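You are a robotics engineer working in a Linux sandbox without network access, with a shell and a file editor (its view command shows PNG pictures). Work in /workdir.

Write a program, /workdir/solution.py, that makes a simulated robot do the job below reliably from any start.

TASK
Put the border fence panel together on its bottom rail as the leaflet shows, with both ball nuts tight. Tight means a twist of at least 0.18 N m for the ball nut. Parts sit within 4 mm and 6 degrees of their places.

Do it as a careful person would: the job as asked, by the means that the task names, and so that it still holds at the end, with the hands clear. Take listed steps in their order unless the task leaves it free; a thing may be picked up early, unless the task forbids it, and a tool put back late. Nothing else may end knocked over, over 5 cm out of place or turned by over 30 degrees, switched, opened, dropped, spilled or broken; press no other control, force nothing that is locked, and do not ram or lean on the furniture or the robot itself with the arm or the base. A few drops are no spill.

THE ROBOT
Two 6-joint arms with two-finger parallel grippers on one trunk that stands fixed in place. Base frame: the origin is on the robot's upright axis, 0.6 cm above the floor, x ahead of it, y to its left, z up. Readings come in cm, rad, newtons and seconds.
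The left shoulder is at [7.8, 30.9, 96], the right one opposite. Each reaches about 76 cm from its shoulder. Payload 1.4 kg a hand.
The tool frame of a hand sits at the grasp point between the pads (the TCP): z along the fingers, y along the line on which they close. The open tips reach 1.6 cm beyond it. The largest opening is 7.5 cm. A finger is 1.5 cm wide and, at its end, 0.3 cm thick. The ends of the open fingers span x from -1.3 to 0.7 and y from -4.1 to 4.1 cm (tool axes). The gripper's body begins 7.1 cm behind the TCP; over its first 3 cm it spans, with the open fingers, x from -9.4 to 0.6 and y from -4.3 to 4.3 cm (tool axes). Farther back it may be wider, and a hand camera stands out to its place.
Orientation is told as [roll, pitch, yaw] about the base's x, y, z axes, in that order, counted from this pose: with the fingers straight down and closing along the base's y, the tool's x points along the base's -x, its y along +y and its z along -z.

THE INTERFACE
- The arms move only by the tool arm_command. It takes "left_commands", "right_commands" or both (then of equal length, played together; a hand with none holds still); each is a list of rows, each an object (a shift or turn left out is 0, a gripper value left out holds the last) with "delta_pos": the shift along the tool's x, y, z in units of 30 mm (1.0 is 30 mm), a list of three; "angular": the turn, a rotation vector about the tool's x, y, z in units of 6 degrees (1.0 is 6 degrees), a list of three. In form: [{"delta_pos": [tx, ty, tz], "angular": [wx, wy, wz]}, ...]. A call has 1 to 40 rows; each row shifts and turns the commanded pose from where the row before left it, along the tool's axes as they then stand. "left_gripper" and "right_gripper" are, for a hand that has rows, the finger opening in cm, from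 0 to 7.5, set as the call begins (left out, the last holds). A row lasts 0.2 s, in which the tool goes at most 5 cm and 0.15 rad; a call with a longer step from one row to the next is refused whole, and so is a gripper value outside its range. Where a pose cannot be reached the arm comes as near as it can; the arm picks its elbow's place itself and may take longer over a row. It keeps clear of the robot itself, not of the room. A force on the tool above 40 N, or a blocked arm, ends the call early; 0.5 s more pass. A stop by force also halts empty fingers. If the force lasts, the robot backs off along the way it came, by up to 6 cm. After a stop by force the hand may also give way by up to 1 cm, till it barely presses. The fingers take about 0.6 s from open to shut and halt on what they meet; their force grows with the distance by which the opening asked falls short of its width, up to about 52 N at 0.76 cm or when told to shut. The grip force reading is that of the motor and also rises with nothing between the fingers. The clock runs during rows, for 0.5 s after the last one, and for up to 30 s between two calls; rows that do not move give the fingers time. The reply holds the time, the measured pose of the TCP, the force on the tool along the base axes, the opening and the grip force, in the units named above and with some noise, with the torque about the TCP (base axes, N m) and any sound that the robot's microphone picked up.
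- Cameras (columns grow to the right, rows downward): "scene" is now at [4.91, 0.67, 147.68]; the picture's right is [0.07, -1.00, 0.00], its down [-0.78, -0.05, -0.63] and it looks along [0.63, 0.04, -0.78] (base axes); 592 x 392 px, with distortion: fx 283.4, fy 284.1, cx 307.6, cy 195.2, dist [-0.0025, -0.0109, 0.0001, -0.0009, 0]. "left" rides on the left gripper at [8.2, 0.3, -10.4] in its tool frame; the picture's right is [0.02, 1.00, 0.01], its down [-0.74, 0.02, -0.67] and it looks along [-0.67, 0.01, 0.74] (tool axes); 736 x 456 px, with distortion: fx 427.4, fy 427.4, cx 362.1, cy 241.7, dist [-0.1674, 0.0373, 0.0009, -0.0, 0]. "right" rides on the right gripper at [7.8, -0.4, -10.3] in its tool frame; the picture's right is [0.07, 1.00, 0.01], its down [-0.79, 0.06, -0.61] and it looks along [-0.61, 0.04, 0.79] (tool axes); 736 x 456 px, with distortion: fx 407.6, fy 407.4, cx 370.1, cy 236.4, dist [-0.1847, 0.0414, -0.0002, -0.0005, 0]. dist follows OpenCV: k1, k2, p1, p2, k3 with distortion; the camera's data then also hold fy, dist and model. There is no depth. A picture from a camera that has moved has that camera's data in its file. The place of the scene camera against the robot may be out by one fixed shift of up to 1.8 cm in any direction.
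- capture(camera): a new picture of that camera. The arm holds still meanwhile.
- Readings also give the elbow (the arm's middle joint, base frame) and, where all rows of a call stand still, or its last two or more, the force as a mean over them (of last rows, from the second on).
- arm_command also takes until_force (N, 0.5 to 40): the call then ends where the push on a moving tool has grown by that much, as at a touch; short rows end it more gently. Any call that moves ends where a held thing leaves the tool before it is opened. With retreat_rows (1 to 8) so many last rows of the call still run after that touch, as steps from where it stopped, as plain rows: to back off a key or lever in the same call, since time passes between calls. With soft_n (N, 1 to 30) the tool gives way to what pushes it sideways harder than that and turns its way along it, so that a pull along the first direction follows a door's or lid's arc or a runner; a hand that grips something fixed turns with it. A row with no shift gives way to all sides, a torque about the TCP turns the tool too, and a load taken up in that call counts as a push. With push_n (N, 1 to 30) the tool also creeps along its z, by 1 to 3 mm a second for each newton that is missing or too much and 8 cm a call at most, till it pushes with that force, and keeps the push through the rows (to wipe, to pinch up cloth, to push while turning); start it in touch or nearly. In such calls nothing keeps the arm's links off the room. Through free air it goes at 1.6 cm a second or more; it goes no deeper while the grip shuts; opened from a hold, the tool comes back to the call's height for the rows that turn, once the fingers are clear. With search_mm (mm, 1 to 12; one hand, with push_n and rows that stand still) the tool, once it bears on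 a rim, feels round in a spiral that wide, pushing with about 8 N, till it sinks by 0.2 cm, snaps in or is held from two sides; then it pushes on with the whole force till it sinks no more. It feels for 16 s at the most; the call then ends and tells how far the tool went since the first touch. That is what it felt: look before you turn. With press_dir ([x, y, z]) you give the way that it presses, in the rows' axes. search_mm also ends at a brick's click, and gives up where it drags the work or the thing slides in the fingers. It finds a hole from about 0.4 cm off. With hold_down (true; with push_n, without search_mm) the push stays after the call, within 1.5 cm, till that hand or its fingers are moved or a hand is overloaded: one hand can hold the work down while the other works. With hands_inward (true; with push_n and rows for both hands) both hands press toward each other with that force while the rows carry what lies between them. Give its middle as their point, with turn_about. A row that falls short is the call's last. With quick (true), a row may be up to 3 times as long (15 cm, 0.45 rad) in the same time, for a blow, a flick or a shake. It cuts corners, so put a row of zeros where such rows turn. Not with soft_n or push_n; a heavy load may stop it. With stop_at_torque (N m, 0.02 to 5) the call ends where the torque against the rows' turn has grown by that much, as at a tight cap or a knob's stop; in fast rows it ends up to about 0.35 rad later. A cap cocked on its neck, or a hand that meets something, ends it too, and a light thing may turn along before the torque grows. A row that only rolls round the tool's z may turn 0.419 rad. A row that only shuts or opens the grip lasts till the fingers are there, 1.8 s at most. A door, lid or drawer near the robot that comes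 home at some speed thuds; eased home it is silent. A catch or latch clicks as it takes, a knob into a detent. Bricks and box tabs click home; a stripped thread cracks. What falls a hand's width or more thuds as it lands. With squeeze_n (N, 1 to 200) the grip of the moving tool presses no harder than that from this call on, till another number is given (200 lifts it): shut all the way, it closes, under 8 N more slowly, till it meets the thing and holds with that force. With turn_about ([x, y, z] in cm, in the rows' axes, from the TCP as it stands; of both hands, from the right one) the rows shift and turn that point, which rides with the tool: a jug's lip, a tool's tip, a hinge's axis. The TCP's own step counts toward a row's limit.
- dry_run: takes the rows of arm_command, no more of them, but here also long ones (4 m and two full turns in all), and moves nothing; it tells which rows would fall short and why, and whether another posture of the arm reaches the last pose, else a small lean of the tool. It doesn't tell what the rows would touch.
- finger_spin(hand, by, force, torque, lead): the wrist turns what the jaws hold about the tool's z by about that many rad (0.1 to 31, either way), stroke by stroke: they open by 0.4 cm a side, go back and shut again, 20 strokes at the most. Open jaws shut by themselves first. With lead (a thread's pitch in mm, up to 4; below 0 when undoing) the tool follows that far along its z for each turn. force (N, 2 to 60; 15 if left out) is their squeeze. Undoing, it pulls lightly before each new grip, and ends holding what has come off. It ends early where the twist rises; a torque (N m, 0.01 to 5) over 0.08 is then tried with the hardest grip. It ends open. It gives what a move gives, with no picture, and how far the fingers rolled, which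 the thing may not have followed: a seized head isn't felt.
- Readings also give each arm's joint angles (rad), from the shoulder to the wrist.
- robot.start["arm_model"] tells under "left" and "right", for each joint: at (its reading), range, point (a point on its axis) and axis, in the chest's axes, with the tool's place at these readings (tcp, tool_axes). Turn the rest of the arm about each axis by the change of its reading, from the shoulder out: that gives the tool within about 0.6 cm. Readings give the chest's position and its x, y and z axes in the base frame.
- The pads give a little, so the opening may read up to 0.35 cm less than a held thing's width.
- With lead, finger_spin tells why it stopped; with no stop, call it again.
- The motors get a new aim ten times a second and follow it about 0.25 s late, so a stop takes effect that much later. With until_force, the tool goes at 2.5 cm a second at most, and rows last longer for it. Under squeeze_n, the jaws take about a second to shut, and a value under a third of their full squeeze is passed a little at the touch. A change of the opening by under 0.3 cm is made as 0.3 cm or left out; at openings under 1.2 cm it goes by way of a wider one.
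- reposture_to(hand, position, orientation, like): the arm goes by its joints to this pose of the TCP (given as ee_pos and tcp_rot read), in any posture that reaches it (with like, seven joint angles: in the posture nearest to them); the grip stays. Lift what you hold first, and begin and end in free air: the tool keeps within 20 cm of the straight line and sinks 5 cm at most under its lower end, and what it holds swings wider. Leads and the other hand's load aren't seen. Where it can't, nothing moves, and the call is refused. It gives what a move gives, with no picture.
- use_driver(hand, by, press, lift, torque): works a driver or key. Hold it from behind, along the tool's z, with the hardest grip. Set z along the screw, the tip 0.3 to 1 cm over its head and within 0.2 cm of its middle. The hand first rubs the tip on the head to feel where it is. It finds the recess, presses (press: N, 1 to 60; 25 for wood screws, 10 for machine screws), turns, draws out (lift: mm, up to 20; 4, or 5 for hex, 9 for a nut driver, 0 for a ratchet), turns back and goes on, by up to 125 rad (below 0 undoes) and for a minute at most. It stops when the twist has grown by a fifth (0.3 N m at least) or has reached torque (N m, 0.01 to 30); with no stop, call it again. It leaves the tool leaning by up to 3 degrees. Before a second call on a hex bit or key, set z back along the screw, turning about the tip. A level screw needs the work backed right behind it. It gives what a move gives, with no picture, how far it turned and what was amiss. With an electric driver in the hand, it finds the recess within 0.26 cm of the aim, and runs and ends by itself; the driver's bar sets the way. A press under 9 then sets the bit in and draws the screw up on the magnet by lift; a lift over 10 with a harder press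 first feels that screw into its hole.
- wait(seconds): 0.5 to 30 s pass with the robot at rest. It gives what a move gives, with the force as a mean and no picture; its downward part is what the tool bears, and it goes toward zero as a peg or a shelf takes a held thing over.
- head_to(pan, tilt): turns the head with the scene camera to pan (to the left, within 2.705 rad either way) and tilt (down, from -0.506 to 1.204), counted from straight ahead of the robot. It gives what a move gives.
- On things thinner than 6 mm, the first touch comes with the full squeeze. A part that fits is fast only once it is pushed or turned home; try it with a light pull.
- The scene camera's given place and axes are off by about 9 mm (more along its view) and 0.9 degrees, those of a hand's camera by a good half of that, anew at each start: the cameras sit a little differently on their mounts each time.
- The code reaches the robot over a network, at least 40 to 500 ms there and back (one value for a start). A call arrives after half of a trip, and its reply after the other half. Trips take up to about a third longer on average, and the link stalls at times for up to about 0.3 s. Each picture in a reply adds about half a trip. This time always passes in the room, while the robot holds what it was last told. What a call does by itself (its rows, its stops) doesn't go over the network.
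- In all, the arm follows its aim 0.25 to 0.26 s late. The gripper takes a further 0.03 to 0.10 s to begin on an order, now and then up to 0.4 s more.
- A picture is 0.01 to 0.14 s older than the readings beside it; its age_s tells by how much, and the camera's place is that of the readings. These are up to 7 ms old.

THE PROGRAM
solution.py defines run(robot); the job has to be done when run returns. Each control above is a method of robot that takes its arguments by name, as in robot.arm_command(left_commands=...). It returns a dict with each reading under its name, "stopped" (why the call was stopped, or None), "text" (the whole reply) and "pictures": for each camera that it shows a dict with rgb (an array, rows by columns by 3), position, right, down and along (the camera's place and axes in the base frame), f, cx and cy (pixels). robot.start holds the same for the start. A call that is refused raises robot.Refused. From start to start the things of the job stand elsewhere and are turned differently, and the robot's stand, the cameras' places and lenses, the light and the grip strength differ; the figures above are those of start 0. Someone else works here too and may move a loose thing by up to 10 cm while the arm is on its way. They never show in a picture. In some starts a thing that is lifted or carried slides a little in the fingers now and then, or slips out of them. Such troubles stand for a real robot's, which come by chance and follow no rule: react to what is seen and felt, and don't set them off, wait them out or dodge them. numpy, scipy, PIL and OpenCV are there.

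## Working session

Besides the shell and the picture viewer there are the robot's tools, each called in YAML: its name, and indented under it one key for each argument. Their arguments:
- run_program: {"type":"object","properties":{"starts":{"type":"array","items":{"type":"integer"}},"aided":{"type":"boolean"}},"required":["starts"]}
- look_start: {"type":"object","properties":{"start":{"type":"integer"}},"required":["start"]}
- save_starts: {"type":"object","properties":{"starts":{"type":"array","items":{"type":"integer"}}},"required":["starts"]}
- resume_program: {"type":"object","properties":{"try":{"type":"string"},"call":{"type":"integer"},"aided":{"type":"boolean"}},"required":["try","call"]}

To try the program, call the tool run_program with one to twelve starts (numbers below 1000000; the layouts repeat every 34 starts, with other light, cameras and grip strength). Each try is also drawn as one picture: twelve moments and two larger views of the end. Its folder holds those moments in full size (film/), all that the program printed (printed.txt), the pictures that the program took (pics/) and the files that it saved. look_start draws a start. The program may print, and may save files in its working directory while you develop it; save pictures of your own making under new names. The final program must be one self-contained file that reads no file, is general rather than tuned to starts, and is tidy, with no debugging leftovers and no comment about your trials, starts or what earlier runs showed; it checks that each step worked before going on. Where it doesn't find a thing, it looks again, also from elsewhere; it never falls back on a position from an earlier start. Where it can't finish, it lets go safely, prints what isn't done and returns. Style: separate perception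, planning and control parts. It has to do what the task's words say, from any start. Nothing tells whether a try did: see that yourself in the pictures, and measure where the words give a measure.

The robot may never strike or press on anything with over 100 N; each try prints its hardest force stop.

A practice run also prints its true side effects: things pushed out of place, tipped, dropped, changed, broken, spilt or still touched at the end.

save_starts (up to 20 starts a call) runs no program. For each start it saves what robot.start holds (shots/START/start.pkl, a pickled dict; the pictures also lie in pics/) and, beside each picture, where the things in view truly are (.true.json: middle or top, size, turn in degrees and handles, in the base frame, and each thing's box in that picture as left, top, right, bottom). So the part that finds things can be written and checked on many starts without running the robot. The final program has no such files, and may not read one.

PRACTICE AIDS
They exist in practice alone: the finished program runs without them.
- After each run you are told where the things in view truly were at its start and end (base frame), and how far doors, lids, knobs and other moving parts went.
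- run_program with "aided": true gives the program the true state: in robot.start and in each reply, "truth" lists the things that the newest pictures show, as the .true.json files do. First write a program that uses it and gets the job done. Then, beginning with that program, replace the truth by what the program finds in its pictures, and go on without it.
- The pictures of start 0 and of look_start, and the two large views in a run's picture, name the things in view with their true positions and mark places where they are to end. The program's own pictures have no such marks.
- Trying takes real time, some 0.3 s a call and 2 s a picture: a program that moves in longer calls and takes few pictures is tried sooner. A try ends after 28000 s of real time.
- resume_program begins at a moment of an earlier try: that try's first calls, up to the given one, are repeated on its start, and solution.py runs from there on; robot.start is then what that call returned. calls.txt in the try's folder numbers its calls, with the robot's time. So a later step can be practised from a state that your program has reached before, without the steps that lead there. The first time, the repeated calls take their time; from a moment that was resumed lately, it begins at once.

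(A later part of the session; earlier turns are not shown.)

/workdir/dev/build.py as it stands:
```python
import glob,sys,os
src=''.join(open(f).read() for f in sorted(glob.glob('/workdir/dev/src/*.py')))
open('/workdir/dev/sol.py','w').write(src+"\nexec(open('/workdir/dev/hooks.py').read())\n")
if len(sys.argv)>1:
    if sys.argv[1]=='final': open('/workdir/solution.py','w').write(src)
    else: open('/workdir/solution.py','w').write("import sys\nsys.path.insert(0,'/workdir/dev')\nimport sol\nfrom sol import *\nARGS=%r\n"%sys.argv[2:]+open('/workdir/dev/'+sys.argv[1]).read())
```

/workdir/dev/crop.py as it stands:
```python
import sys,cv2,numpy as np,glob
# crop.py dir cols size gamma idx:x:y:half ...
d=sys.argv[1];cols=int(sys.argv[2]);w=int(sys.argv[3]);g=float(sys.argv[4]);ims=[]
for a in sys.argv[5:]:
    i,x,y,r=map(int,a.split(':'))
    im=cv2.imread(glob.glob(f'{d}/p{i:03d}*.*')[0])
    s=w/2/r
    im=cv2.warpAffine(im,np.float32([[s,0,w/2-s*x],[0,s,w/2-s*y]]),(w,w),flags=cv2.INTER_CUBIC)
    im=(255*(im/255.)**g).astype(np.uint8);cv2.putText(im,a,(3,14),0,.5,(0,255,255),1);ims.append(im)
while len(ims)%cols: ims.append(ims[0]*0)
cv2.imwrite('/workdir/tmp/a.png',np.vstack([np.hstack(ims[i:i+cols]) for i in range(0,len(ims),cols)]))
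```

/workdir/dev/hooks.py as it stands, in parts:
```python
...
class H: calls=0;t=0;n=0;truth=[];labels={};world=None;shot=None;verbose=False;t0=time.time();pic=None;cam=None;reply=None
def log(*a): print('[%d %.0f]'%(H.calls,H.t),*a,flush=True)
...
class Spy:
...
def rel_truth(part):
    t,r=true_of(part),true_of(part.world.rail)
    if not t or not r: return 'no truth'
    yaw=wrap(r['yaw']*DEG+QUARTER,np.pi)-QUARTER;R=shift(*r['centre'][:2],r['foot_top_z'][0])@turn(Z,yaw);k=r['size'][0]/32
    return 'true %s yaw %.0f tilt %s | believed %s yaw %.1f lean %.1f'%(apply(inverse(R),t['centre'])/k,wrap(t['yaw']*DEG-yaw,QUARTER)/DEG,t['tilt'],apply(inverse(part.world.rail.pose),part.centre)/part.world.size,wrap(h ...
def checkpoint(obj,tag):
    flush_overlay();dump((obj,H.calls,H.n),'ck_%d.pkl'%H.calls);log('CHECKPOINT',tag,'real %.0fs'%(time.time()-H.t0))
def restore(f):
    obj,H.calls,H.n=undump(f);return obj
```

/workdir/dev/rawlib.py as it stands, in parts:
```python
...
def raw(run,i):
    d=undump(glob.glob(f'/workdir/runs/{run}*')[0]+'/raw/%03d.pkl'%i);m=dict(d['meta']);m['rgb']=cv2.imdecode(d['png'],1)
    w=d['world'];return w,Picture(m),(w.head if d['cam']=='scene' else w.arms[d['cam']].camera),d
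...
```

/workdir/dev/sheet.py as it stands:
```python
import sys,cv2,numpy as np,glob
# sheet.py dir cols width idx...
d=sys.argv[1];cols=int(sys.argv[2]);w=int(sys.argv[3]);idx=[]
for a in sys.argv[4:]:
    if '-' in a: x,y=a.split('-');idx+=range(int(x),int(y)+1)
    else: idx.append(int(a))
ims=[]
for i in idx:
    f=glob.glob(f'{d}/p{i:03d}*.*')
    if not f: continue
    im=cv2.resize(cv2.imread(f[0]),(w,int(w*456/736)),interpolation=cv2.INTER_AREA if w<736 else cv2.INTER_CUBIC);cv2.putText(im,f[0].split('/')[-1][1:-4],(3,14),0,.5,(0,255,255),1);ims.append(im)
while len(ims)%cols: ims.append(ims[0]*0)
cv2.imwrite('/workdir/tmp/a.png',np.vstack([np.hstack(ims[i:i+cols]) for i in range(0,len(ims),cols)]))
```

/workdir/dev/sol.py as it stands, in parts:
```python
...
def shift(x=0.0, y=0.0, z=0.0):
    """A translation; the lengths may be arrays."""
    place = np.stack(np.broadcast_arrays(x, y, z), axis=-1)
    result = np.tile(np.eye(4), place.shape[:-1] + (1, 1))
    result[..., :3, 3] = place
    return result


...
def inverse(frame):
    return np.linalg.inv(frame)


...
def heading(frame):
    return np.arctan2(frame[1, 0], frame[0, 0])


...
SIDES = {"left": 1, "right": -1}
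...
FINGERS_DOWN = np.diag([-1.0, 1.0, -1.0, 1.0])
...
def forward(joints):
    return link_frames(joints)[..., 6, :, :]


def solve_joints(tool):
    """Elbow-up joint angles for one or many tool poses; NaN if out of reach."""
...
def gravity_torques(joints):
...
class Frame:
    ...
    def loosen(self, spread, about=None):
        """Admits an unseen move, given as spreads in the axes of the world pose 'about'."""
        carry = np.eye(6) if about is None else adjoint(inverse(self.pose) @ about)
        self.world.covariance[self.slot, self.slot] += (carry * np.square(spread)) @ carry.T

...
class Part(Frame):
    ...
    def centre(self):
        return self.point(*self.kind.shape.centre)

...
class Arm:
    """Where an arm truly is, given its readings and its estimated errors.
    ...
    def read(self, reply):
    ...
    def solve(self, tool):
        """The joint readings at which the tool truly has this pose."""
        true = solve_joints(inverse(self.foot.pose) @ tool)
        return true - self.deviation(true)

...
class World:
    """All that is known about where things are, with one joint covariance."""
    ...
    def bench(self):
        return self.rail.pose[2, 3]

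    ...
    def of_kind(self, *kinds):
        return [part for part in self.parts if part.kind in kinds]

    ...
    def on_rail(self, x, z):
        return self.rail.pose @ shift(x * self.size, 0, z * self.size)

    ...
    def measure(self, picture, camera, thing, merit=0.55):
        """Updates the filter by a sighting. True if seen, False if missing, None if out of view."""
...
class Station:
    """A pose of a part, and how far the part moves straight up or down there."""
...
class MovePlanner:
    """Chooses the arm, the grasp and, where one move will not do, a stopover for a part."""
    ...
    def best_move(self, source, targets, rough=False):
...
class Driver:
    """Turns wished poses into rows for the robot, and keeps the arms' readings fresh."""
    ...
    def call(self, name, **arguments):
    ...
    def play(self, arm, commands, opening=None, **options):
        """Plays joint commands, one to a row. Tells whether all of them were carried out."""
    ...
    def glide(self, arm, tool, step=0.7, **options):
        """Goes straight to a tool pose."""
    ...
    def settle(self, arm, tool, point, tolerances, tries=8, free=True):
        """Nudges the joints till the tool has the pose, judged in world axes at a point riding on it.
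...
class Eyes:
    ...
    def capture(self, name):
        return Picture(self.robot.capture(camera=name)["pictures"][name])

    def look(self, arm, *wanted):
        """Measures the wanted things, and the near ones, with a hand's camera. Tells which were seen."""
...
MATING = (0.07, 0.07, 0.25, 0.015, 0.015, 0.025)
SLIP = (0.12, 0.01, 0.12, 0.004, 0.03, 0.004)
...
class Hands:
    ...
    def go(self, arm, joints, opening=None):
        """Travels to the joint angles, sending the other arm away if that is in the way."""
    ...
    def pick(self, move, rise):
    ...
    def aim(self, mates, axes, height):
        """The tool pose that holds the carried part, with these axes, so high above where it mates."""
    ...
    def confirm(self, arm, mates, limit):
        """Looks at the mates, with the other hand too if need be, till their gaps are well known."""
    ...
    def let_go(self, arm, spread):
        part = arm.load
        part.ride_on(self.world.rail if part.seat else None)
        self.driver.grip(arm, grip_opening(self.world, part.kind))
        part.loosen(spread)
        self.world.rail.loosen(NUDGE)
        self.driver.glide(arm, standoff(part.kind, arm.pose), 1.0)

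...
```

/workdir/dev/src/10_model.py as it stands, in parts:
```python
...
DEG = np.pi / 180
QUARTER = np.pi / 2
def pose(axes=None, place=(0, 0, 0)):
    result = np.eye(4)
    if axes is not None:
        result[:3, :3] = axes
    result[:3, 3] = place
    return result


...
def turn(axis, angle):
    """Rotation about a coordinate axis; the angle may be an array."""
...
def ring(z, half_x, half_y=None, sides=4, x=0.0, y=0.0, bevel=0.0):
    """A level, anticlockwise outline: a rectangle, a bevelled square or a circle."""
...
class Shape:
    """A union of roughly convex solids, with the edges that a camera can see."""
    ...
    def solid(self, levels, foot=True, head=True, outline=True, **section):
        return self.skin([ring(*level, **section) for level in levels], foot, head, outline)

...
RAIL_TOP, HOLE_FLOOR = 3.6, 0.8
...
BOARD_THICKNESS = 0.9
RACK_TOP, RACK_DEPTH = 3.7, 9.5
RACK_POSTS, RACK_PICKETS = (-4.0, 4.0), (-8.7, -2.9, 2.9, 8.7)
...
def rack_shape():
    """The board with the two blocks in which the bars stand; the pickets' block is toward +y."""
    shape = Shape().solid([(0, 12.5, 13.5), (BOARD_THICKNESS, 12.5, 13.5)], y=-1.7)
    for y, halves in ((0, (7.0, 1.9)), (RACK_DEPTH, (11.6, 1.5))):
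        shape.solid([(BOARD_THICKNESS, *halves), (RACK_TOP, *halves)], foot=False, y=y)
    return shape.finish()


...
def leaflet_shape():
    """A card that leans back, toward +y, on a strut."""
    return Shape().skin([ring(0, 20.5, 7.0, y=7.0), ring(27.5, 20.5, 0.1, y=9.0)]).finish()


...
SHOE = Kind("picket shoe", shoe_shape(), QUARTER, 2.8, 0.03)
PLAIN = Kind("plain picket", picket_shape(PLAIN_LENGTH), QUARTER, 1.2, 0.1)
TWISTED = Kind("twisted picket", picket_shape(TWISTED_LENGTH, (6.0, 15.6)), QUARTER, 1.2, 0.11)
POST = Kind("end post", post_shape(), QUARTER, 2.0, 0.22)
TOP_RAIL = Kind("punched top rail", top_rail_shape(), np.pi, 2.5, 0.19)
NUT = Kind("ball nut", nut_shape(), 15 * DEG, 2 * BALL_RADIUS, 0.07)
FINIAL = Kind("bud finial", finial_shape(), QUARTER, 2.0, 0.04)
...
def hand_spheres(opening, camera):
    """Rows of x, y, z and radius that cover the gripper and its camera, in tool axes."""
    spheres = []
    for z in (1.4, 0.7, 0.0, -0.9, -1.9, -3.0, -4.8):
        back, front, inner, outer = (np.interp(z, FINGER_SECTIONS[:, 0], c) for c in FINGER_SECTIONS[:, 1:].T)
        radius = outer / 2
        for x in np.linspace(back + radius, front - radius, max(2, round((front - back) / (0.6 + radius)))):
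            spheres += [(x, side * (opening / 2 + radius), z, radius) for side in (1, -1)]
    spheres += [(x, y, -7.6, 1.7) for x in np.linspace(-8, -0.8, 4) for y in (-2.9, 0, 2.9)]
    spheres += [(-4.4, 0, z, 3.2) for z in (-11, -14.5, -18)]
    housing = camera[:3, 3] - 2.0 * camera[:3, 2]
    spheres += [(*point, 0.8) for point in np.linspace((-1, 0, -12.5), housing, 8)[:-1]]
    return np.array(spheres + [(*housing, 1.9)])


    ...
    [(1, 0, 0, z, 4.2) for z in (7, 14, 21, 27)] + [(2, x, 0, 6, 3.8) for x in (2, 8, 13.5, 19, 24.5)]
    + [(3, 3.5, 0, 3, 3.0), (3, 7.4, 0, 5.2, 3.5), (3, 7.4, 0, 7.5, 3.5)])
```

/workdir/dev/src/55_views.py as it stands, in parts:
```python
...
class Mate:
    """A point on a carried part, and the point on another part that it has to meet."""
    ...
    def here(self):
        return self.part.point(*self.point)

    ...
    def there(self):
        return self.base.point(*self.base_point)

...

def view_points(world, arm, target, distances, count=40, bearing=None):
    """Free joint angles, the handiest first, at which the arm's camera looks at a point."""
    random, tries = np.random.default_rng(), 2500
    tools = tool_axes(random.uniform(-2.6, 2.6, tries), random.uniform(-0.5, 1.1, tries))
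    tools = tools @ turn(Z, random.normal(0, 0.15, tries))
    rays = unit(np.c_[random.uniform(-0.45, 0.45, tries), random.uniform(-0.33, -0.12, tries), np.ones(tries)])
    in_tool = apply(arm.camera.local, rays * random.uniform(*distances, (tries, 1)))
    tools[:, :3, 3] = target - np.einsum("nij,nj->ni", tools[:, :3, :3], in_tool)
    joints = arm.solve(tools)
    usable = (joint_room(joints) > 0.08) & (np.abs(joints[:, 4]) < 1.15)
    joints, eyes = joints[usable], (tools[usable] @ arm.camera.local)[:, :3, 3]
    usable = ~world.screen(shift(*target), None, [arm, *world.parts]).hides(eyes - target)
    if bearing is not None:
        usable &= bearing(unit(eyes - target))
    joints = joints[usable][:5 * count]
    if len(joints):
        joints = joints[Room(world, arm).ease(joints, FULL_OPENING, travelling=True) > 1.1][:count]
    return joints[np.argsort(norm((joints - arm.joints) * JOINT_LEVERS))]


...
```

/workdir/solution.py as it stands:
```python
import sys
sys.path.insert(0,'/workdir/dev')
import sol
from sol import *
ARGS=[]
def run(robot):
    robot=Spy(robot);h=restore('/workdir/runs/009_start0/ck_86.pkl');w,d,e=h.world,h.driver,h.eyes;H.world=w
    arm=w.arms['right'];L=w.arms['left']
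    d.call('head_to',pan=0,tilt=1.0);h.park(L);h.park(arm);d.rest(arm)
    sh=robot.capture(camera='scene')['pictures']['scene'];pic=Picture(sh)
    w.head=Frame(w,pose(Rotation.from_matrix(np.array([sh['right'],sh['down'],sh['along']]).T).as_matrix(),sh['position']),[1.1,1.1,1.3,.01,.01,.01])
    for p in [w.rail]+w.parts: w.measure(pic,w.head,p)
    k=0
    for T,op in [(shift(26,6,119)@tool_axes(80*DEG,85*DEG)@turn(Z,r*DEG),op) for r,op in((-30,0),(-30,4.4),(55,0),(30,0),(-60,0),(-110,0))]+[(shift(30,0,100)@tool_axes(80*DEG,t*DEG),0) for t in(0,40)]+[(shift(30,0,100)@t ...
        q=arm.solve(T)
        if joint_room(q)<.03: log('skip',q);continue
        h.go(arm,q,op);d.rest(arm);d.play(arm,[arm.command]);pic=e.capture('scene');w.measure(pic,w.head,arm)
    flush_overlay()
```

```bash
cd /workdir/dev; python3 - <<'E'
import re
p='src/10_model.py';s=open(p).read()
s=s.replace("RACK_TOP, RACK_DEPTH = 3.7, 9.5","RACK_TOP, RACK_DEPTH = 3.9, 9.5")
s=s.replace("Shape().solid([(0, 12.5, 13.5), (BOARD_THICKNESS, 12.5, 13.5)], y=-1.7)","Shape().solid([(0, 13.0, 14.0), (BOARD_THICKNESS, 13.0, 14.0)])")
s=s.replace("ring(0, 20.5, 7.0, y=7.0), ring(27.5, 20.5, 0.1, y=9.0)","ring(0, 19.3, 7.0, y=7.0), ring(27.5, 19.3, 0.1, y=9.0)")
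s=s.replace("""    spheres += [(x, y, -7.6, 1.7) for x in np.linspace(-8, -0.8, 4) for y in (-2.9, 0, 2.9)]
    spheres += [(-4.4, 0, z, 3.2) for z in (-11, -14.5, -18)]
    housing = camera[:3, 3] - 2.0 * camera[:3, 2]""","""    spheres += [(x, y, -7.1, 1.6) for x in np.linspace(-8, -0.8, 4) for y in (-3.0, 0, 3.0)]
    spheres += [(-8.0, 0, -9.4, 1.8)] + [(-4.4, 0, z, 3.2) for z in (-11, -14.5, -18)]
    housing = camera[:3, 3] - 1.6 * camera[:3, 2]""")
s=s.replace("[(3, 3.5, 0, 3, 3.0), (3, 7.4, 0, 5.2, 3.5), (3, 7.4, 0, 7.5, 3.5)]","[(3, 3.0, 0, 4.5, 4.0), (3, 7.4, 0, 5.2, 3.6), (3, 7.4, 0, 7.5, 3.6)]")
open(p,'w').write(s)

p='src/55_views.py';s=open(p).read()
s=s.replace('''def view_points(''','''@dataclass(eq=False)
class Seat:
    """Where the leaflet wants a part: along the bottom rail, and with its foot this high over the bench."""
    kind: Kind
    x: float
    z: float


def stages_of(world, part, seat, place):
    """The groups of mates that a part meets, one after the other, on its way down to this pose."""
    def tops(*kinds):
        bases = [base for base in world.of_kind(*kinds) if base.seat and (seat.kind is TOP_RAIL or base.seat.x == seat.x)]
        return [Mate(part, (round(place[:3, 0] @ world.rail.pose[:3, 0]) * (base.seat.x - seat.x), 0, 0),
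                     base, (0, 0, base.kind.shape.boxes[:, 1, 2].max())) for base in bases]

    into_rail = [Mate(part, (0, 0, 0), world.rail, (seat.x, 0, RAIL_TOP))]
    stages = {SHOE: [into_rail], PLAIN: [tops(SHOE), into_rail], TWISTED: [tops(SHOE), into_rail], POST: [into_rail],
              TOP_RAIL: [tops(TWISTED), tops(PLAIN), tops(POST)], NUT: [tops(POST)], FINIAL: [tops(PLAIN, TWISTED)]}
    return [mates for mates in stages[seat.kind] if mates]


def view_points(''')
open(p,'w').write(s)
E
cat > e4.py <<'E'
def height(mates): return np.mean([m.here[2]-m.there[2] for m in mates])
def run(robot):
    robot=Spy(robot);h=restore('/workdir/runs/009_start0/ck_86.pkl');w,d,e=h.world,h.driver,h.eyes;H.world=w
    for p in w.of_kind(SHOE):
        if p.seat: p.seat=Seat(SHOE,p.seat,RAIL_TOP)
    for seat in [Seat(TWISTED,2.8,HOLE_FLOOR),Seat(PLAIN,8.4,HOLE_FLOOR),Seat(TWISTED,-2.8,HOLE_FLOOR),Seat(POST,14,HOLE_FLOOR)][:]:
        tg=[Station(w.on_rail(seat.x,seat.z)@turn(Z,a),7) for a in np.arange(4)*QUARTER]
        m=min(filter(None,[MovePlanner(w,p).best_move(Station(p.pose,5),tg) for p in w.of_kind(seat.kind) if not p.seat]),key=lambda m:m.cost)
        arm,part=m.arm,m.part;log('move',arm.name,part.centre,m.cost,'hold',m.hold[:3,3],'tilt',np.arccos(-m.hold[2,2])/DEG)
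        h.pick(m,5);log('gap',arm.opening,H.reply[arm.name+'_grasp_force'],'effort',(arm.command-arm.joints)*1e3)
        stages=stages_of(w,part,seat,m.target.pose);axes=m.target.pose
        h.go(arm,arm.solve(h.aim(stages[0],axes,3)));part.loosen(SLIP,arm.pose)
        mates=stages[0]
        d.glide(arm,h.aim(mates,axes,1.2))
        cam,things=h.confirm(arm,mates,.06);log('doubt',mates[0].doubt,rel_truth(part))
        d.settle(arm,h.aim(mates,axes,.4),mates[0].here,MATING)
        e.look(cam,*things);log('doubt',mates[0].doubt,mates[0].here-mates[0].there,rel_truth(part))
        for mates in stages:
            d.settle(arm,h.aim(mates,axes,.35),mates[0].here,MATING)
            d.glide(arm,h.aim(mates,axes,-1.1),.3,free=False)
            log('   down',mates[0].here-mates[0].there,'effort',(arm.command-arm.joints)*1e3,arm.force)
            if height(mates)>-.5:
                e.look(cam,*things);log('BLOCKED',mates[0].here-mates[0].there,rel_truth(part));checkpoint(h,'blocked');return
        d.glide(arm,h.aim(mates,axes,-3.2),.3,free=False)
        log('   down',mates[0].here-mates[0].there,'effort',(arm.command-arm.joints)*1e3,arm.force)
        part.seat=seat;h.let_go(arm,[.1,.1,.2,.02,.02,.03]);e.look(cam,part);log(seat.x,rel_truth(part))
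        checkpoint(h,'bar')
E
python3 build.py e4.py
```

```text
(no output)
```

resume_program:
  try: "009_start0"
  call: 86
  aided: true

```text
start 0: the program ran to its end; ended at 250 s after 95 calls; force stops 0; side effects: fence picket3 is still touched; fence left was pushed out of place; picture: runs/013_start0/film.png
truly, at the start (base frame, cm): bottom rail middle [50.9, -12.8, 75.2], turned -84.0 degrees; picket shoe middle [30.6, 14.3, 74.2], turned 107.0 degrees; plain picket middle [50.2, 31.3, 83.9], turned 109.0 degrees; bud finial middle [70.7, -47.1, 77.2], turned 152.0 degrees; picket shoe middle [34.0, 2.3, 74.2], turned 1.0 degrees; twisted picket middle [54.0, 27.0, 84.9], turned 108.0 degrees; bud finial middle [45.7, -62.2, 76.4], turned -165.0 degrees; picket shoe middle [37.2, -5.4, 74.2], turned 144.0 degrees; twisted picket middle [55.7, 21.5, 84.9], turned -78.0 degrees; bud finial middle [57.5, -42.0, 77.2], turned -157.0 degrees; picket shoe middle [46.5, 30.4, 75.1], turned -1.0 degrees; plain picket middle [57.5, 16.1, 83.9], turned 107.0 degrees; bud finial middle [40.1, -19.7, 76.4], turned 176.0 degrees; end post middle [44.7, 25.1, 83.2], turned -161.0 degrees; end post middle [47.1, 17.6, 83.2], turned -72.0 degrees; punched top rail middle [59.0, -36.2, 75.5], turned -143.0 degrees
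truly, at the end (base frame, cm): bottom rail middle [50.7, -15.5, 75.2], turned -83.0 degrees; picket shoe middle [50.4, -12.8, 77.8], turned 97.0 degrees; bud finial middle [70.8, -47.1, 77.2], turned 152.0 degrees; picket shoe middle [51.1, -18.2, 77.8], turned -83.0 degrees; twisted picket middle [69.3, -17.3, 86.7], turned 7.0 degrees; bud finial middle [45.7, -62.2, 76.4], turned -165.0 degrees; picket shoe middle [51.9, -23.6, 77.8], turned 98.0 degrees; twisted picket middle [51.1, -18.2, 85.2], turned -173.0 degrees; bud finial middle [57.5, -42.1, 77.2], turned -156.0 degrees; picket shoe middle [76.9, -4.7, 75.9], turned -77.0 degrees; plain picket middle [52.5, -20.8, 86.6], turned 6.0 degrees; bud finial middle [40.1, -19.7, 76.4], turned 176.0 degrees; end post middle [68.9, -8.2, 84.4], turned 97.0 degrees; end post middle [61.0, -9.2, 84.6], turned -173.0 degrees; punched top rail middle [59.0, -36.3, 75.5], turned -143.0 degrees; ball nut middle [36.3, -32.3, 74.8], turned 82.0 degrees
]    settle 8 2.25 [ 0.02 -0.16  0.09] -> [0.14 0.   0.02] F [-2.8  1.2 -4.2]
[126 174]    down [-0.09  0.03 -1.  ] effort [ -3.27   0.5   -2.6  -48.36  -2.12  -4.11] [ 1.3 -1.2 -1.1]
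[130 177]    settle 4 0.65 [ 0.06 -0.04 -0.35] -> [ 0.03 -0.02  0.09] F [ 0.3 -0.8  0.2]
[131 179]    down [ 0.1   0.08 -1.16] effort [  0.17   1.6   -9.21 -38.48  -3.55  -4.06] [ 0.5 -0.5 -0.6]
[132 181]    down [ 0.01 -0.1  -2.53] effort [ -3.29   6.25  10.28 -60.68  -2.9    0.53] [1.4 1.6 2.3]
[136 184] 2.8 true [ 2.85  0.01 11.95] yaw 0 tilt 0 | believed [ 2.87  0.02 11.8 ] yaw -0.1 lean 0.2
[136 184] pic 24 right bo:0.95/0 sh:0.83/0 sh:0.89/0 sh:0.80/1 fi:0.86/1 pu:0.81/1
[136 184] CHECKPOINT bar real 74s
[136 184] move right [57.9  16.61 83.92] 0.1585552674902826 hold [ 0.    0.38 16.47] tilt 70.10622676790801
[140 199] pic 25 right pl:0.94/15 pl:0.88/2 tw:0.94/2 !po:0.72/13
[143 202]    settle 3 3.26 [-0.12 -0.67  0.12] -> [ 0.05 -0.18  0.07] F [3.3 4.1 0.2]
[146 206]    settle 2 0.93 [0.19 0.05 0.02] -> [0.06 0.09 0.  ] F [-1.9 -1.6  0.3]
[149 210] gap 1.29 51.2 effort [  3.65 -78.88 -43.43 -41.99  32.81 -33.52]
[150 215] !! arm_command None heard: thud
[153 217] pic 26 right pl:0.92/47 !tw:0.56/13
[156 226] pic 27 left !bo:0.47/10 sh:0.63/1 pl:0.71/5 !sh:0.13/0 !sh:0.30/1 !tw:0.62/3 fi:0.78/5
[159 230] doubt 0.10447494979528492 true [ 5.54  1.87 15.9 ] yaw 0 tilt 7 | believed [ 8.07  1.45 16.03] yaw 0.6 lean 7.2
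[159 230] pic 28 left !bo:0.29/4 !sh:0.41/7 !pl:0.56/24 !sh:0.22/10 !sh:0.38/12 !tw:0.45/7 fi:0.94/1
[167 237]    settle 8 5.37 [-2.52 -0.61 -0.62] -> [-0.04 -0.12 -0.14] F [ 1.  -0.2 -3.6]
[168 237] doubt 0.08673659772633678 [0.06 0.   0.51] true [ 5.69 -0.19 15.49] yaw -2 tilt 4 | believed [ 8.38 -0.55 15.57] yaw -1.0 lean 4.1
[168 237] pic 29 left !bo:0.20/5 !sh:0.39/7 pl:0.94/93 !sh:0.13/0 !sh:0.06/0 !tw:0.38/2 fi:0.93/0
[176 244]    settle 8 3.29 [-0.06 -0.   -0.16] -> [-0.01 -0.02  0.09] F [-1.6  0.  -0.9]
[177 246]    down [-0.17 -0.13 -1.1 ] effort [  1.67   2.44 -27.37 -34.32  -2.54   9.56] [-2.8 -1.4 -3.3]
[178 247]    settle 1 0.93 [ 0.09  0.07 -0.26] -> [-0.05 -0.02 -0.09] F [-3.5 -1.5 -2.8]
[179 249]    down [1.12 0.35 0.04] effort [ -3.54   8.34   1.44 -26.39   5.88   5.98] [-0.4  0.6  2.3]
[181 250] BLOCKED [1.1  0.37 0.01] true [ 5.55  1.16 13.37] yaw -1 tilt 2 | believed [ 8.21  0.8  13.35] yaw 0.2 lean 2.0
[181 250] pic 30 left !bo:0.19/8 !sh:0.44/6 pl:0.52/5 !sh:0.17/9 !sh:0.12/0 !tw:0.44/11 fi:0.94/0
[181 250] CHECKPOINT blocked real 159s
```

```bash
cd /workdir; head -20 runs/013_start0/printed.txt; python3 dev/sheet.py runs/013_start0 3 640 19-27
```

```text
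[86 0] move left [55.92 21.87 84.93] 0.27323412515272594 hold [-0.   -0.38 16.77] tilt 70.05989718937528
[89 125] pic 19 left tw:0.85/9 !pl:0.55/2 tw:0.97/5 !po:0.70/2 po:0.82/7
[90 126]    settle 1 0.38 [-0.19 -0.18  0.01] -> [ 0.06 -0.01  0.05] F [0.3 0.8 0.6]
[94 131]    settle 3 1.19 [0.25 0.08 0.11] -> [ 0.02 -0.12  0.03] F [ 0.6  0.8 -1.1]
[97 135] gap 1.16 52.3 effort [  1.14 -30.82 -24.97 -30.7   10.22   7.36]
[102 148] pic 20 left 
[105 153] pic 21 right bo:0.93/2 sh:0.65/1 tw:0.80/11 !sh:0.70/10 sh:0.79/0 !fi:0.68/3
[108 159] doubt 0.03121419829658887 true [ 2.85  0.01 17.11] yaw 1 tilt 1 | believed [ 2.84  0.02 16.94] yaw 0.4 lean 0.9
[108 159] pic 22 right bo:0.94/3 sh:0.85/0 tw:0.83/11 sh:0.74/1 sh:0.78/1 fi:0.85/1 pu:0.84/2
[116 166]    settle 8 2.48 [ 0.03  0.21 -0.46] -> [-0.02 -0.16  0.21] F [ 6.6 -4.7 -1.8]
[117 166] doubt 0.04027260924439645 [-0.02  0.16  0.26] true [ 2.66  0.13 16.51] yaw 1 tilt 0 | believed [ 2.62  0.07 16.33] yaw 0.2 lean 0.2
[117 166] pic 23 right bo:0.94/0 sh:0.89/1 tw:0.83/4 sh:0.74/0 sh:0.76/1 fi:0.86/1 pu:0.82/1
[125 172]    settle 8 2.25 [ 0.02 -0.16  0.09] -> [0.14 0.   0.02] F [-2.8  1.2 -4.2]
[126 174]    down [-0.09  0.03 -1.  ] effort [ -3.27   0.5   -2.6  -48.36  -2.12  -4.11] [ 1.3 -1.2 -1.1]
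[130 177]    settle 4 0.65 [ 0.06 -0.04 -0.35] -> [ 0.03 -0.02  0.09] F [ 0.3 -0.8  0.2]
[131 179]    down [ 0.1   0.08 -1.16] effort [  0.17   1.6   -9.21 -38.48  -3.55  -4.06] [ 0.5 -0.5 -0.6]
[132 181]    down [ 0.01 -0.1  -2.53] effort [ -3.29   6.25  10.28 -60.68  -2.9    0.53] [1.4 1.6 2.3]
[136 184] 2.8 true [ 2.85  0.01 11.95] yaw 0 tilt 0 | believed [ 2.87  0.02 11.8 ] yaw -0.1 lean 0.2
[136 184] pic 24 right bo:0.95/0 sh:0.83/0 sh:0.89/0 sh:0.80/1 fi:0.86/1 pu:0.81/1
[136 184] CHECKPOINT bar real 74s
```

View /workdir/runs/013_start0/film.png

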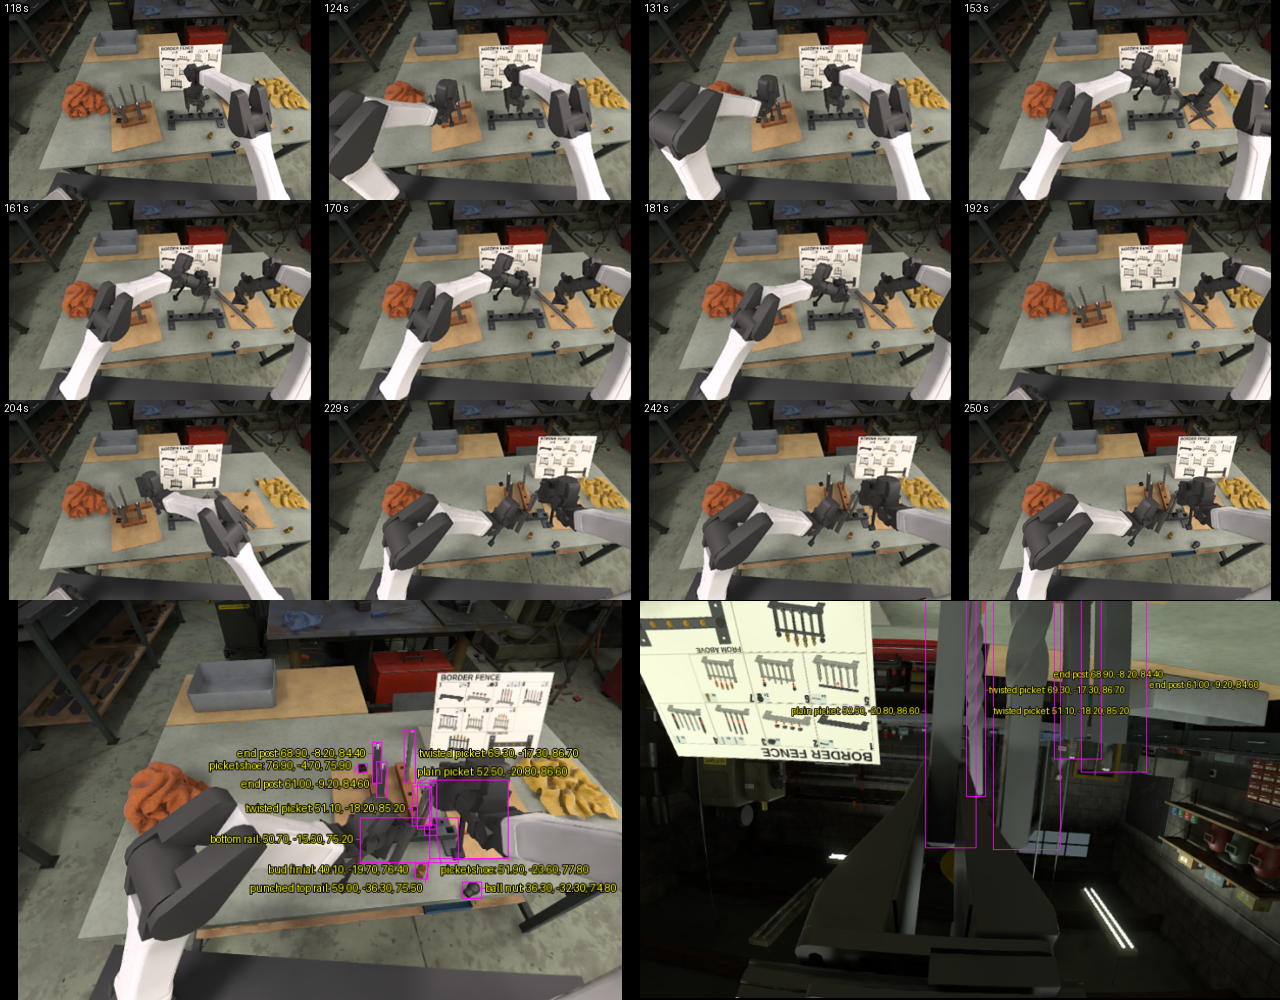

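View /workdir/tmp/a.png

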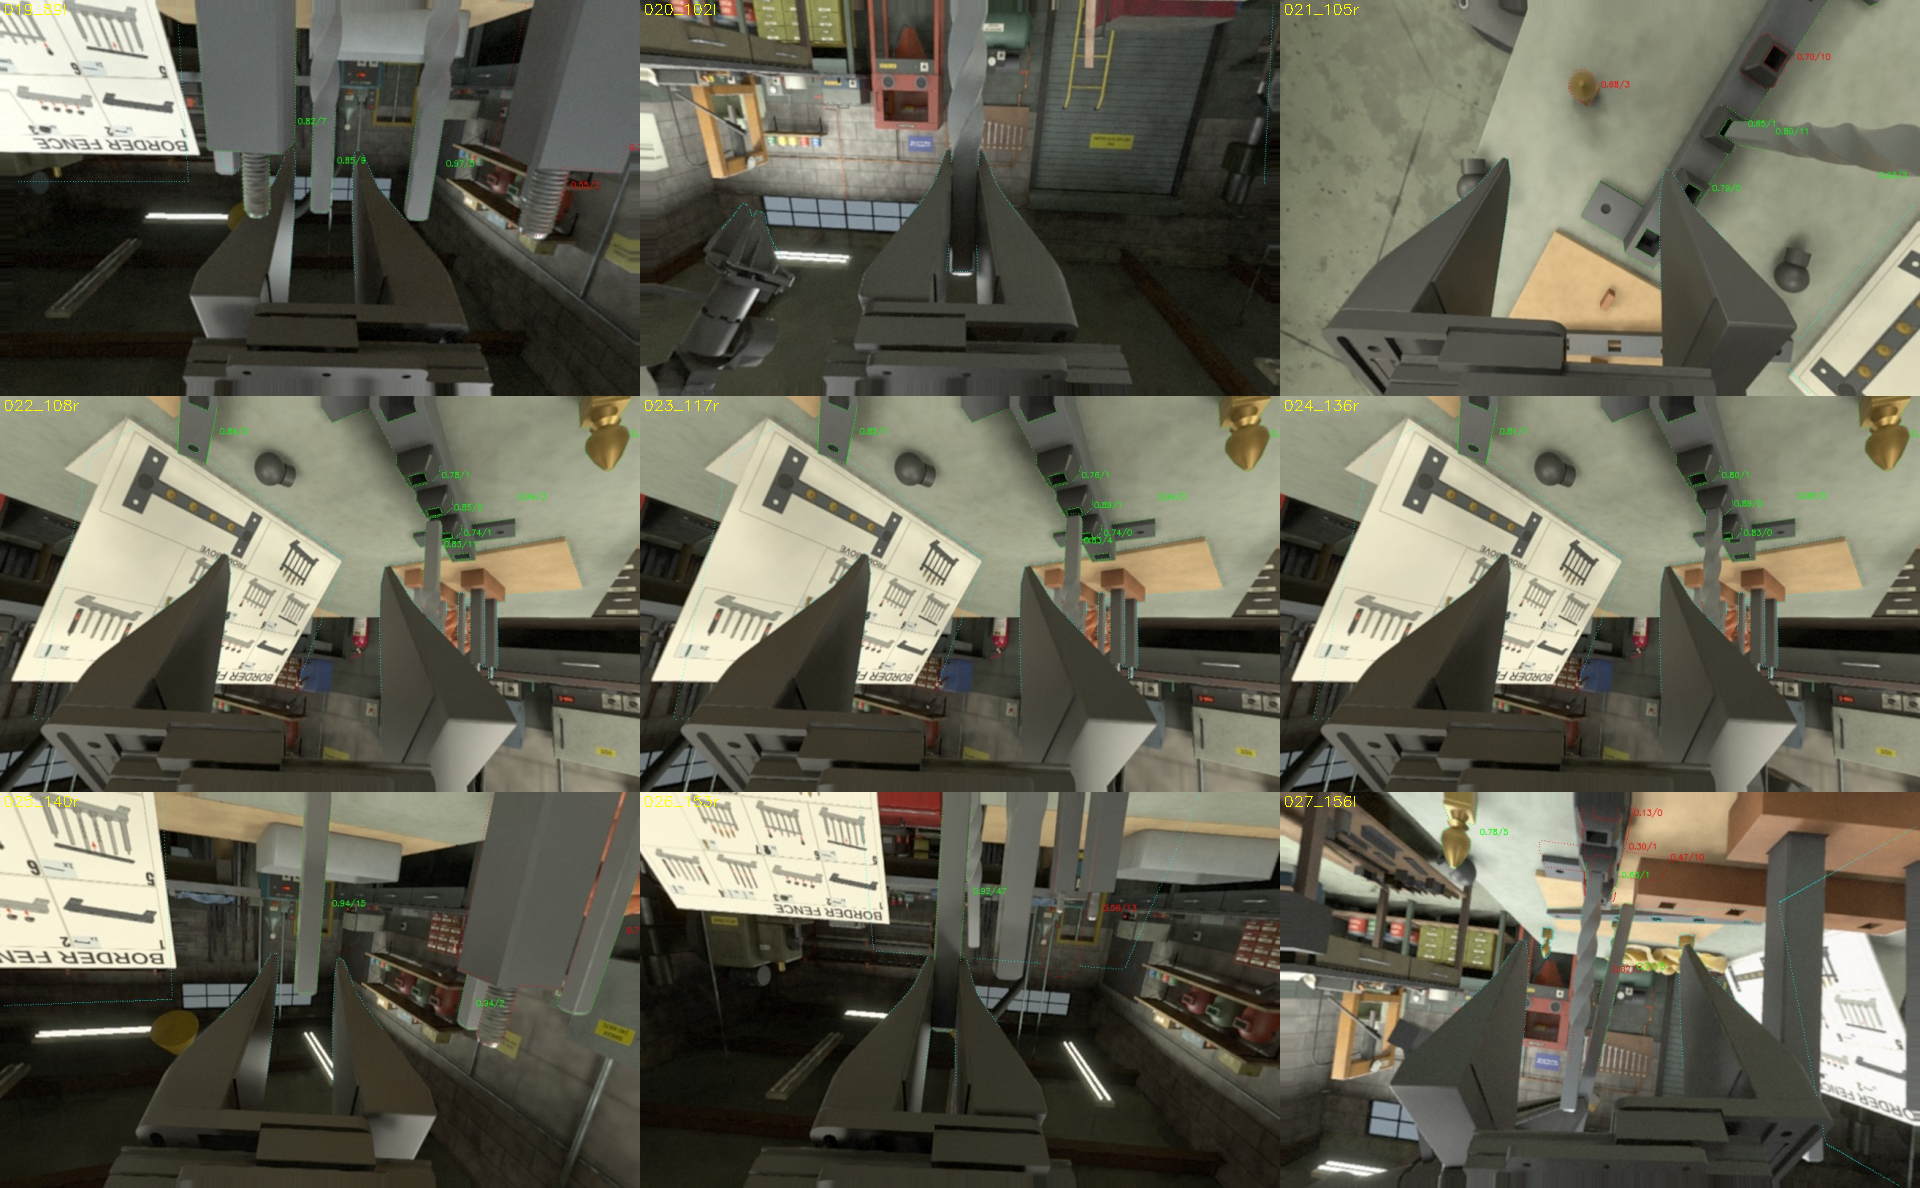

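```bash
cd /workdir; sed -n '145,152p' runs/013_start0/calls.txt | cut -c1-300; cat > dev/e5.py <<'E'
def run(robot):
    s=robot.start;print(s['text'])
    r=robot.capture(camera='scene');print([(t['name'],t['centre'],t['tilt'],t['yaw']) for t in r['truth']])
    r=robot.capture(camera='right')
    r=robot.capture(camera='left')
E
cd dev; python3 build.py e5.py
```

```text
145 205.4 s arm_command
146 206.2 s arm_command
147 207.1 s arm_command
148 207.9 s arm_command
149 210.2 s arm_command
150 214.8 s arm_command
151 216.2 s arm_command
152 216.9 s arm_command
```

resume_program:
  try: "013_start0"
  call: 149
  aided: true

```text
start 0: the program ran to its end; ended at 211 s after 3 calls; force stops 0; side effects: fence picket3 is still touched; picture: runs/014_start0/film.png
truly, at the start (base frame, cm): bottom rail middle [50.9, -12.8, 75.2], turned -84.0 degrees; picket shoe middle [30.6, 14.3, 74.2], turned 107.0 degrees; plain picket middle [50.2, 31.3, 83.9], turned 109.0 degrees; bud finial middle [70.7, -47.1, 77.2], turned 152.0 degrees; picket shoe middle [34.0, 2.3, 74.2], turned 1.0 degrees; twisted picket middle [54.0, 27.0, 84.9], turned 108.0 degrees; bud finial middle [45.7, -62.2, 76.4], turned -165.0 degrees; picket shoe middle [37.2, -5.4, 74.2], turned 144.0 degrees; twisted picket middle [55.7, 21.5, 84.9], turned -78.0 degrees; bud finial middle [57.5, -42.0, 77.2], turned -157.0 degrees; picket shoe middle [46.5, 30.4, 75.1], turned -1.0 degrees; plain picket middle [57.5, 16.1, 83.9], turned 107.0 degrees; bud finial middle [40.1, -19.7, 76.4], turned 176.0 degrees; end post middle [44.7, 25.1, 83.2], turned -161.0 degrees; end post middle [47.1, 17.6, 83.2], turned -72.0 degrees; punched top rail middle [59.0, -36.2,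 75.5], turned -143.0 degrees
truly, at the end (base frame, cm): bottom rail middle [50.9, -12.8, 75.2], turned -84.0 degrees; picket shoe middle [50.6, -10.1, 77.8], turned 96.0 degrees; plain picket middle [50.1, 30.4, 83.9], turned 108.0 degrees; bud finial middle [70.7, -47.1, 77.2], turned 152.0 degrees; twisted picket middle [53.7, 26.0, 84.9], turned 106.0 degrees; bud finial middle [45.7, -62.2, 76.4], turned -165.0 degrees; twisted picket middle [51.2, -15.6, 85.2], turned -174.0 degrees; bud finial middle [57.5, -42.0, 77.2], turned -157.0 degrees; picket shoe middle [46.4, 29.6, 75.1], turned -3.0 degrees; plain picket middle [56.9, 15.0, 83.9], turned 112.0 degrees; end post middle [44.4, 24.4, 83.2], turned -163.0 degrees; end post middle [46.6, 16.8, 83.2], turned -74.0 degrees; punched top rail middle [59.0, -36.2, 75.5], turned -143.0 degrees; border fence starter board middle [45.5, 20.6, 75.3], turned -74.0 degrees; border fence leaflet middle [82.7, -9.8, 85.8], turned -82.0 degrees; orange crew shirt middle [57.0, 54.1, 77.7], its own corners (two of the hem, then the upper outer ends) [[47.9, 51.8, 73.8], [57.8, 56.2, 73.5], [51.3, 40.1, 74.6], [49.2, 58.9, 73.5]], the middle of its top edge [68.5, 52.8, 73.8], 12% lying open
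time: 210.2
left_ee_pos: [21.98, 50.05, 112.31]
left_tcp_rot: [-0.004, -0.772, 0.899]
left_ft_force: [1.7, 0.1, 1.5]
left_moment: [0.03, -0.03, -0.06]
left_finger_gap: 2.77
left_grasp_force: 0.0
left_joint angles: [-0.901, -0.456, 0.0, 1.73, 1.096, 1.567, -0.002]
left_elbow: [0.02, 22.49, 119.69]
right_ee_pos: [55.95, 15.67, 93.06]
right_tcp_rot: [0.136, -1.183, 0.41]
right_ft_force: [-0.7, -1.1, -9.1]
right_moment: [0.25, -0.13, -0.52]
right_finger_gap: 1.29
right_grasp_force: 52.0
right_joint angles: [0.782, 0.908, 0.0, 1.145, -0.089, 1.778, 0.141]
right_elbow: [22.19, -13.91, 112.3]
right joints allow a turn about the tool's z of: [1.92, -2.094]
chest position: [0.02, -0.0, 96.0]
chest axes: [[1.0, 0.0, -0.0002], [0.0, 1.0, -0.0001], [0.0002, 0.0001, 1.0]]
head pan, tilt: [0.072, 0.892]
[('bottom rail', [50.9, -12.8, 75.2], 0, -84.0), ('picket shoe', [50.6, -10.1, 77.8], 0, 96.0), ('plain picket', [50.1, 30.4, 83.9], 0, 108.0), ('bud finial', [70.7, -47.1, 77.2], 0, 152.0), ('picket shoe', [51.2, -15.6, 77.8], 0, -84.0), ('twisted picket', [53.7, 26.0, 84.9], 0, 106.0), ('bud finial', [45.7, -62.2, 76.4], 0, -165.0), ('picket shoe', [51.9, -21.0, 77.8], 0, 97.0), ('twisted picket', [51.2, -15.6, 85.2], 0, -174.0), ('bud finial', [57.5, -42.0, 77.2], 0, -157.0), ('picket shoe', [46.4, 29.6, 75.1], 0, -3.0), ('plain picket', [56.9, 15.0, 83.9], 0, 112.0), ('end post', [44.4, 24.4, 83.2], 0, -163.0), ('end post', [46.6, 16.8, 83.2], 0, -74.0), ('punched top rail', [59.0, -36.2, 75.5], 4, -143.0), ('ball nut', [66.6, -20.9, 74.8], 79, 65.0)]
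```

```bash
cd /workdir; ls runs/014_start0/pics; cat > tmp/q.py <<'E'
import sys;sys.path.insert(0,'/workdir/dev')
from rawlib import *
w,pic,cam,d=raw('013',25);arm=w.arms['right']
p=min(w.of_kind(PLAIN),key=lambda p:p.centre[1])
def show(p): print(p.centre,heading(p.pose)/DEG,p.pose[:2,2]/DEG,'hand yaw',np.arctan2(arm.pose[1,1],arm.pose[0,1])/DEG,arm.pose[:3,3],arm.pose[2,1]/DEG)
show(p);print(arm.errors*1e3, arm.effort*1e3,heading(w.rail.pose)/DEG)
w.measure(pic,cam,p);show(p)
r=dict(right_ee_pos=[55.95, 15.67, 93.06],right_tcp_rot=[0.136, -1.183, 0.41],right_finger_gap=1.29,right_ft_force=[0,0,0],right_moment=[0,0,0]);r['right_joint angles']=[0.782, 0.908, 0.0, 1.145, -0.089, 1.778, 0.141]
arm.read(r);arm.command=arm.joints+np.array([3.65,-78.88,-43.43,-41.99,32.81,-33.52])/1e3;show(p);print(gravity_torques(arm.joints))
E
python3 tmp/q.py; python3 -c "
import cv2,glob,numpy as np
a=cv2.imread(glob.glob('/workdir/runs/014_start0/pics/*right.png')[-1]);b=cv2.imread(glob.glob('/workdir/runs/014_start0/pics/*scene.png')[-1])[110:262,170:370]
a=(255*(a/255)**.6).astype(np.uint8)
cv2.imwrite('/workdir/tmp/a.png',np.hstack([a,cv2.resize(b,None,fx=3,fy=3,interpolation=2)]))"
```

```text
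180_scene.json
180_scene.png
181_right.json
181_right.png
182_left.json
182_left.png
[57.9  16.61 83.92] 116.44444265713999 [0.05 0.14] hand yaw 116.46472235146615 [53.79 14.3  92.  ] -0.4411499158493232
[[ -2.05   2.64   2.9   44.79   8.51 -20.81]
 [  0.     0.99  -0.4    6.08   8.94   1.22]
 [-53.76 -88.32 -51.96 -62.22 -54.94 -43.12]
 [ -3.74  -2.11  -2.08  -2.13  -1.13  -0.65]
 [ -0.     0.    -0.57  -0.     0.     0.  ]] [ 5.7  13.58 -0.53 -8.61 -8.25  9.37] -83.72535763741124
[57.58 16.13 83.92] 122.62390523419086 [-0.13 -0.18] hand yaw 116.3592988784024 [53.87 14.3  92.16] -0.3931449844836209
[57.58 16.13 83.92] 122.62390523419086 [-0.13 -0.18] hand yaw 121.03284189718548 [56.73 14.74 90.68] 0.23113650207386577
[ 0.   13.23  6.51  1.52  0.05 -0.  ]
```

View /workdir/tmp/a.png

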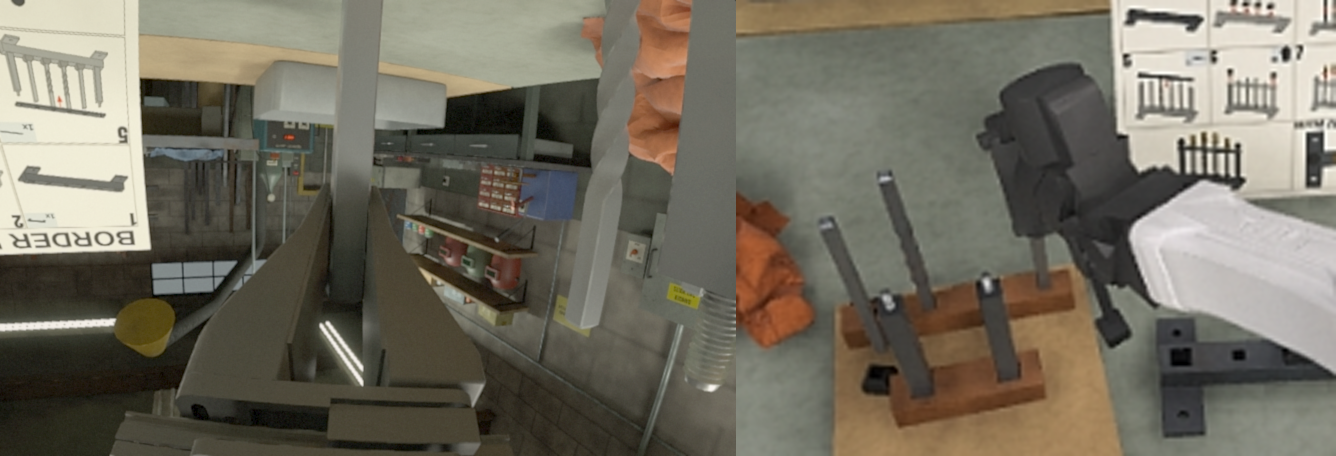

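```bash
cd /workdir; cat > dev/e5.py <<'E'
def run(robot):
    t=time.time();print('begin',time.strftime('%X'),os.getpid())
    robot=Spy(robot);s=robot.start;w=World();H.world=w
    for h in SIDES: w.arms[h]=Arm(w,h,s,s['pictures'][h])
    d=Driver(robot,w);a=w.arms['left']
    up=lambda q,z:solve_joints(shift(z=z)@forward(q))
    d.play(a,[up(a.command,z) for z in (2,4,6,8,10)]);d.play(a,[a.command]);print('eff',(a.command-a.joints)*1e3)
    q0=a.command.copy()
    r=d.call('arm_command',left_commands=[dict(delta_pos=[0,0,-.2])]*20,until_force=.5);print(r['stopped'],r['text'].split('head pan')[-1][:300]);print((a.joints-q0)*1e3)
    for _ in range(2): r=d.call('arm_command',left_commands=[{}]);print((a.joints-q0)*1e3)
    T=a.nominal_foot@forward(q0)@inverse(FINGERS_DOWN)
    r=d.call('reposture_to',hand='left',position=T[:3,3].tolist(),orientation=Rotation.from_matrix(T[:3,:3]).as_euler('xyz').tolist());print(r['time'],(a.joints-q0)*1e3,r['text'].split('head pan')[-1][:300])
    for _ in range(2): r=d.call('arm_command',left_commands=[{}]);print(r['time'],(a.joints-q0)*1e3)
    a.command=q0
    for sg in(1,-1,1,-1):
        d.play(a,[q0+sg*x for x in(.02,.04,.06,.04,.02,.01,0)]);print('eff',(a.command-a.joints)*1e3)
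    robot.wait(seconds=10);print('end',time.strftime('%X'),H.t,time.time()-t)
E
cd dev; python3 build.py e5.py; python3 - <<'E'
import sys;sys.path.insert(0,'/workdir/dev')
from rawlib import *
h=restore('/workdir/runs/013_start0/ck_136.pkl')
for a,t in h.driver.trails.items(): print(a.name,t.gains.T*[[1],[1],[1e3]])
h=restore('/workdir/runs/013_start0/ck_181.pkl')
for a,t in h.driver.trails.items(): print(a.name,t.gains.T*[[1],[1],[1e3]])
E
python3 crop.py ../runs/013_start0 4 400 .8 22:600:160:30 21:605:168:40 25:420:245:35 19:350:245:50
```

```text
left [[ 0.76  1.18  1.17  0.93  0.83  0.56]
 [ 1.    2.13  2.5   3.24  2.43  1.  ]
 [-0.77 -2.38 -0.06 -1.08  0.51  1.82]]
right [[ 1.03  0.92  0.82  1.    0.91  0.92]
 [ 1.    2.01  1.49  1.17  0.79  1.02]
 [-0.28 -2.51 -1.93  0.56  0.93  0.84]]
left [[ 0.69  1.08  1.06  0.97  0.87  0.65]
 [ 1.    2.12  2.41  3.28  2.4   1.  ]
 [-0.39 -1.48 -1.2  -0.24  0.35  1.67]]
right [[ 1.    1.1   1.    1.07  0.98  1.  ]
 [ 1.    2.21  2.45  2.78  0.33  1.13]
 [-1.36 -0.88 -4.05  0.46  1.68  1.65]]
```

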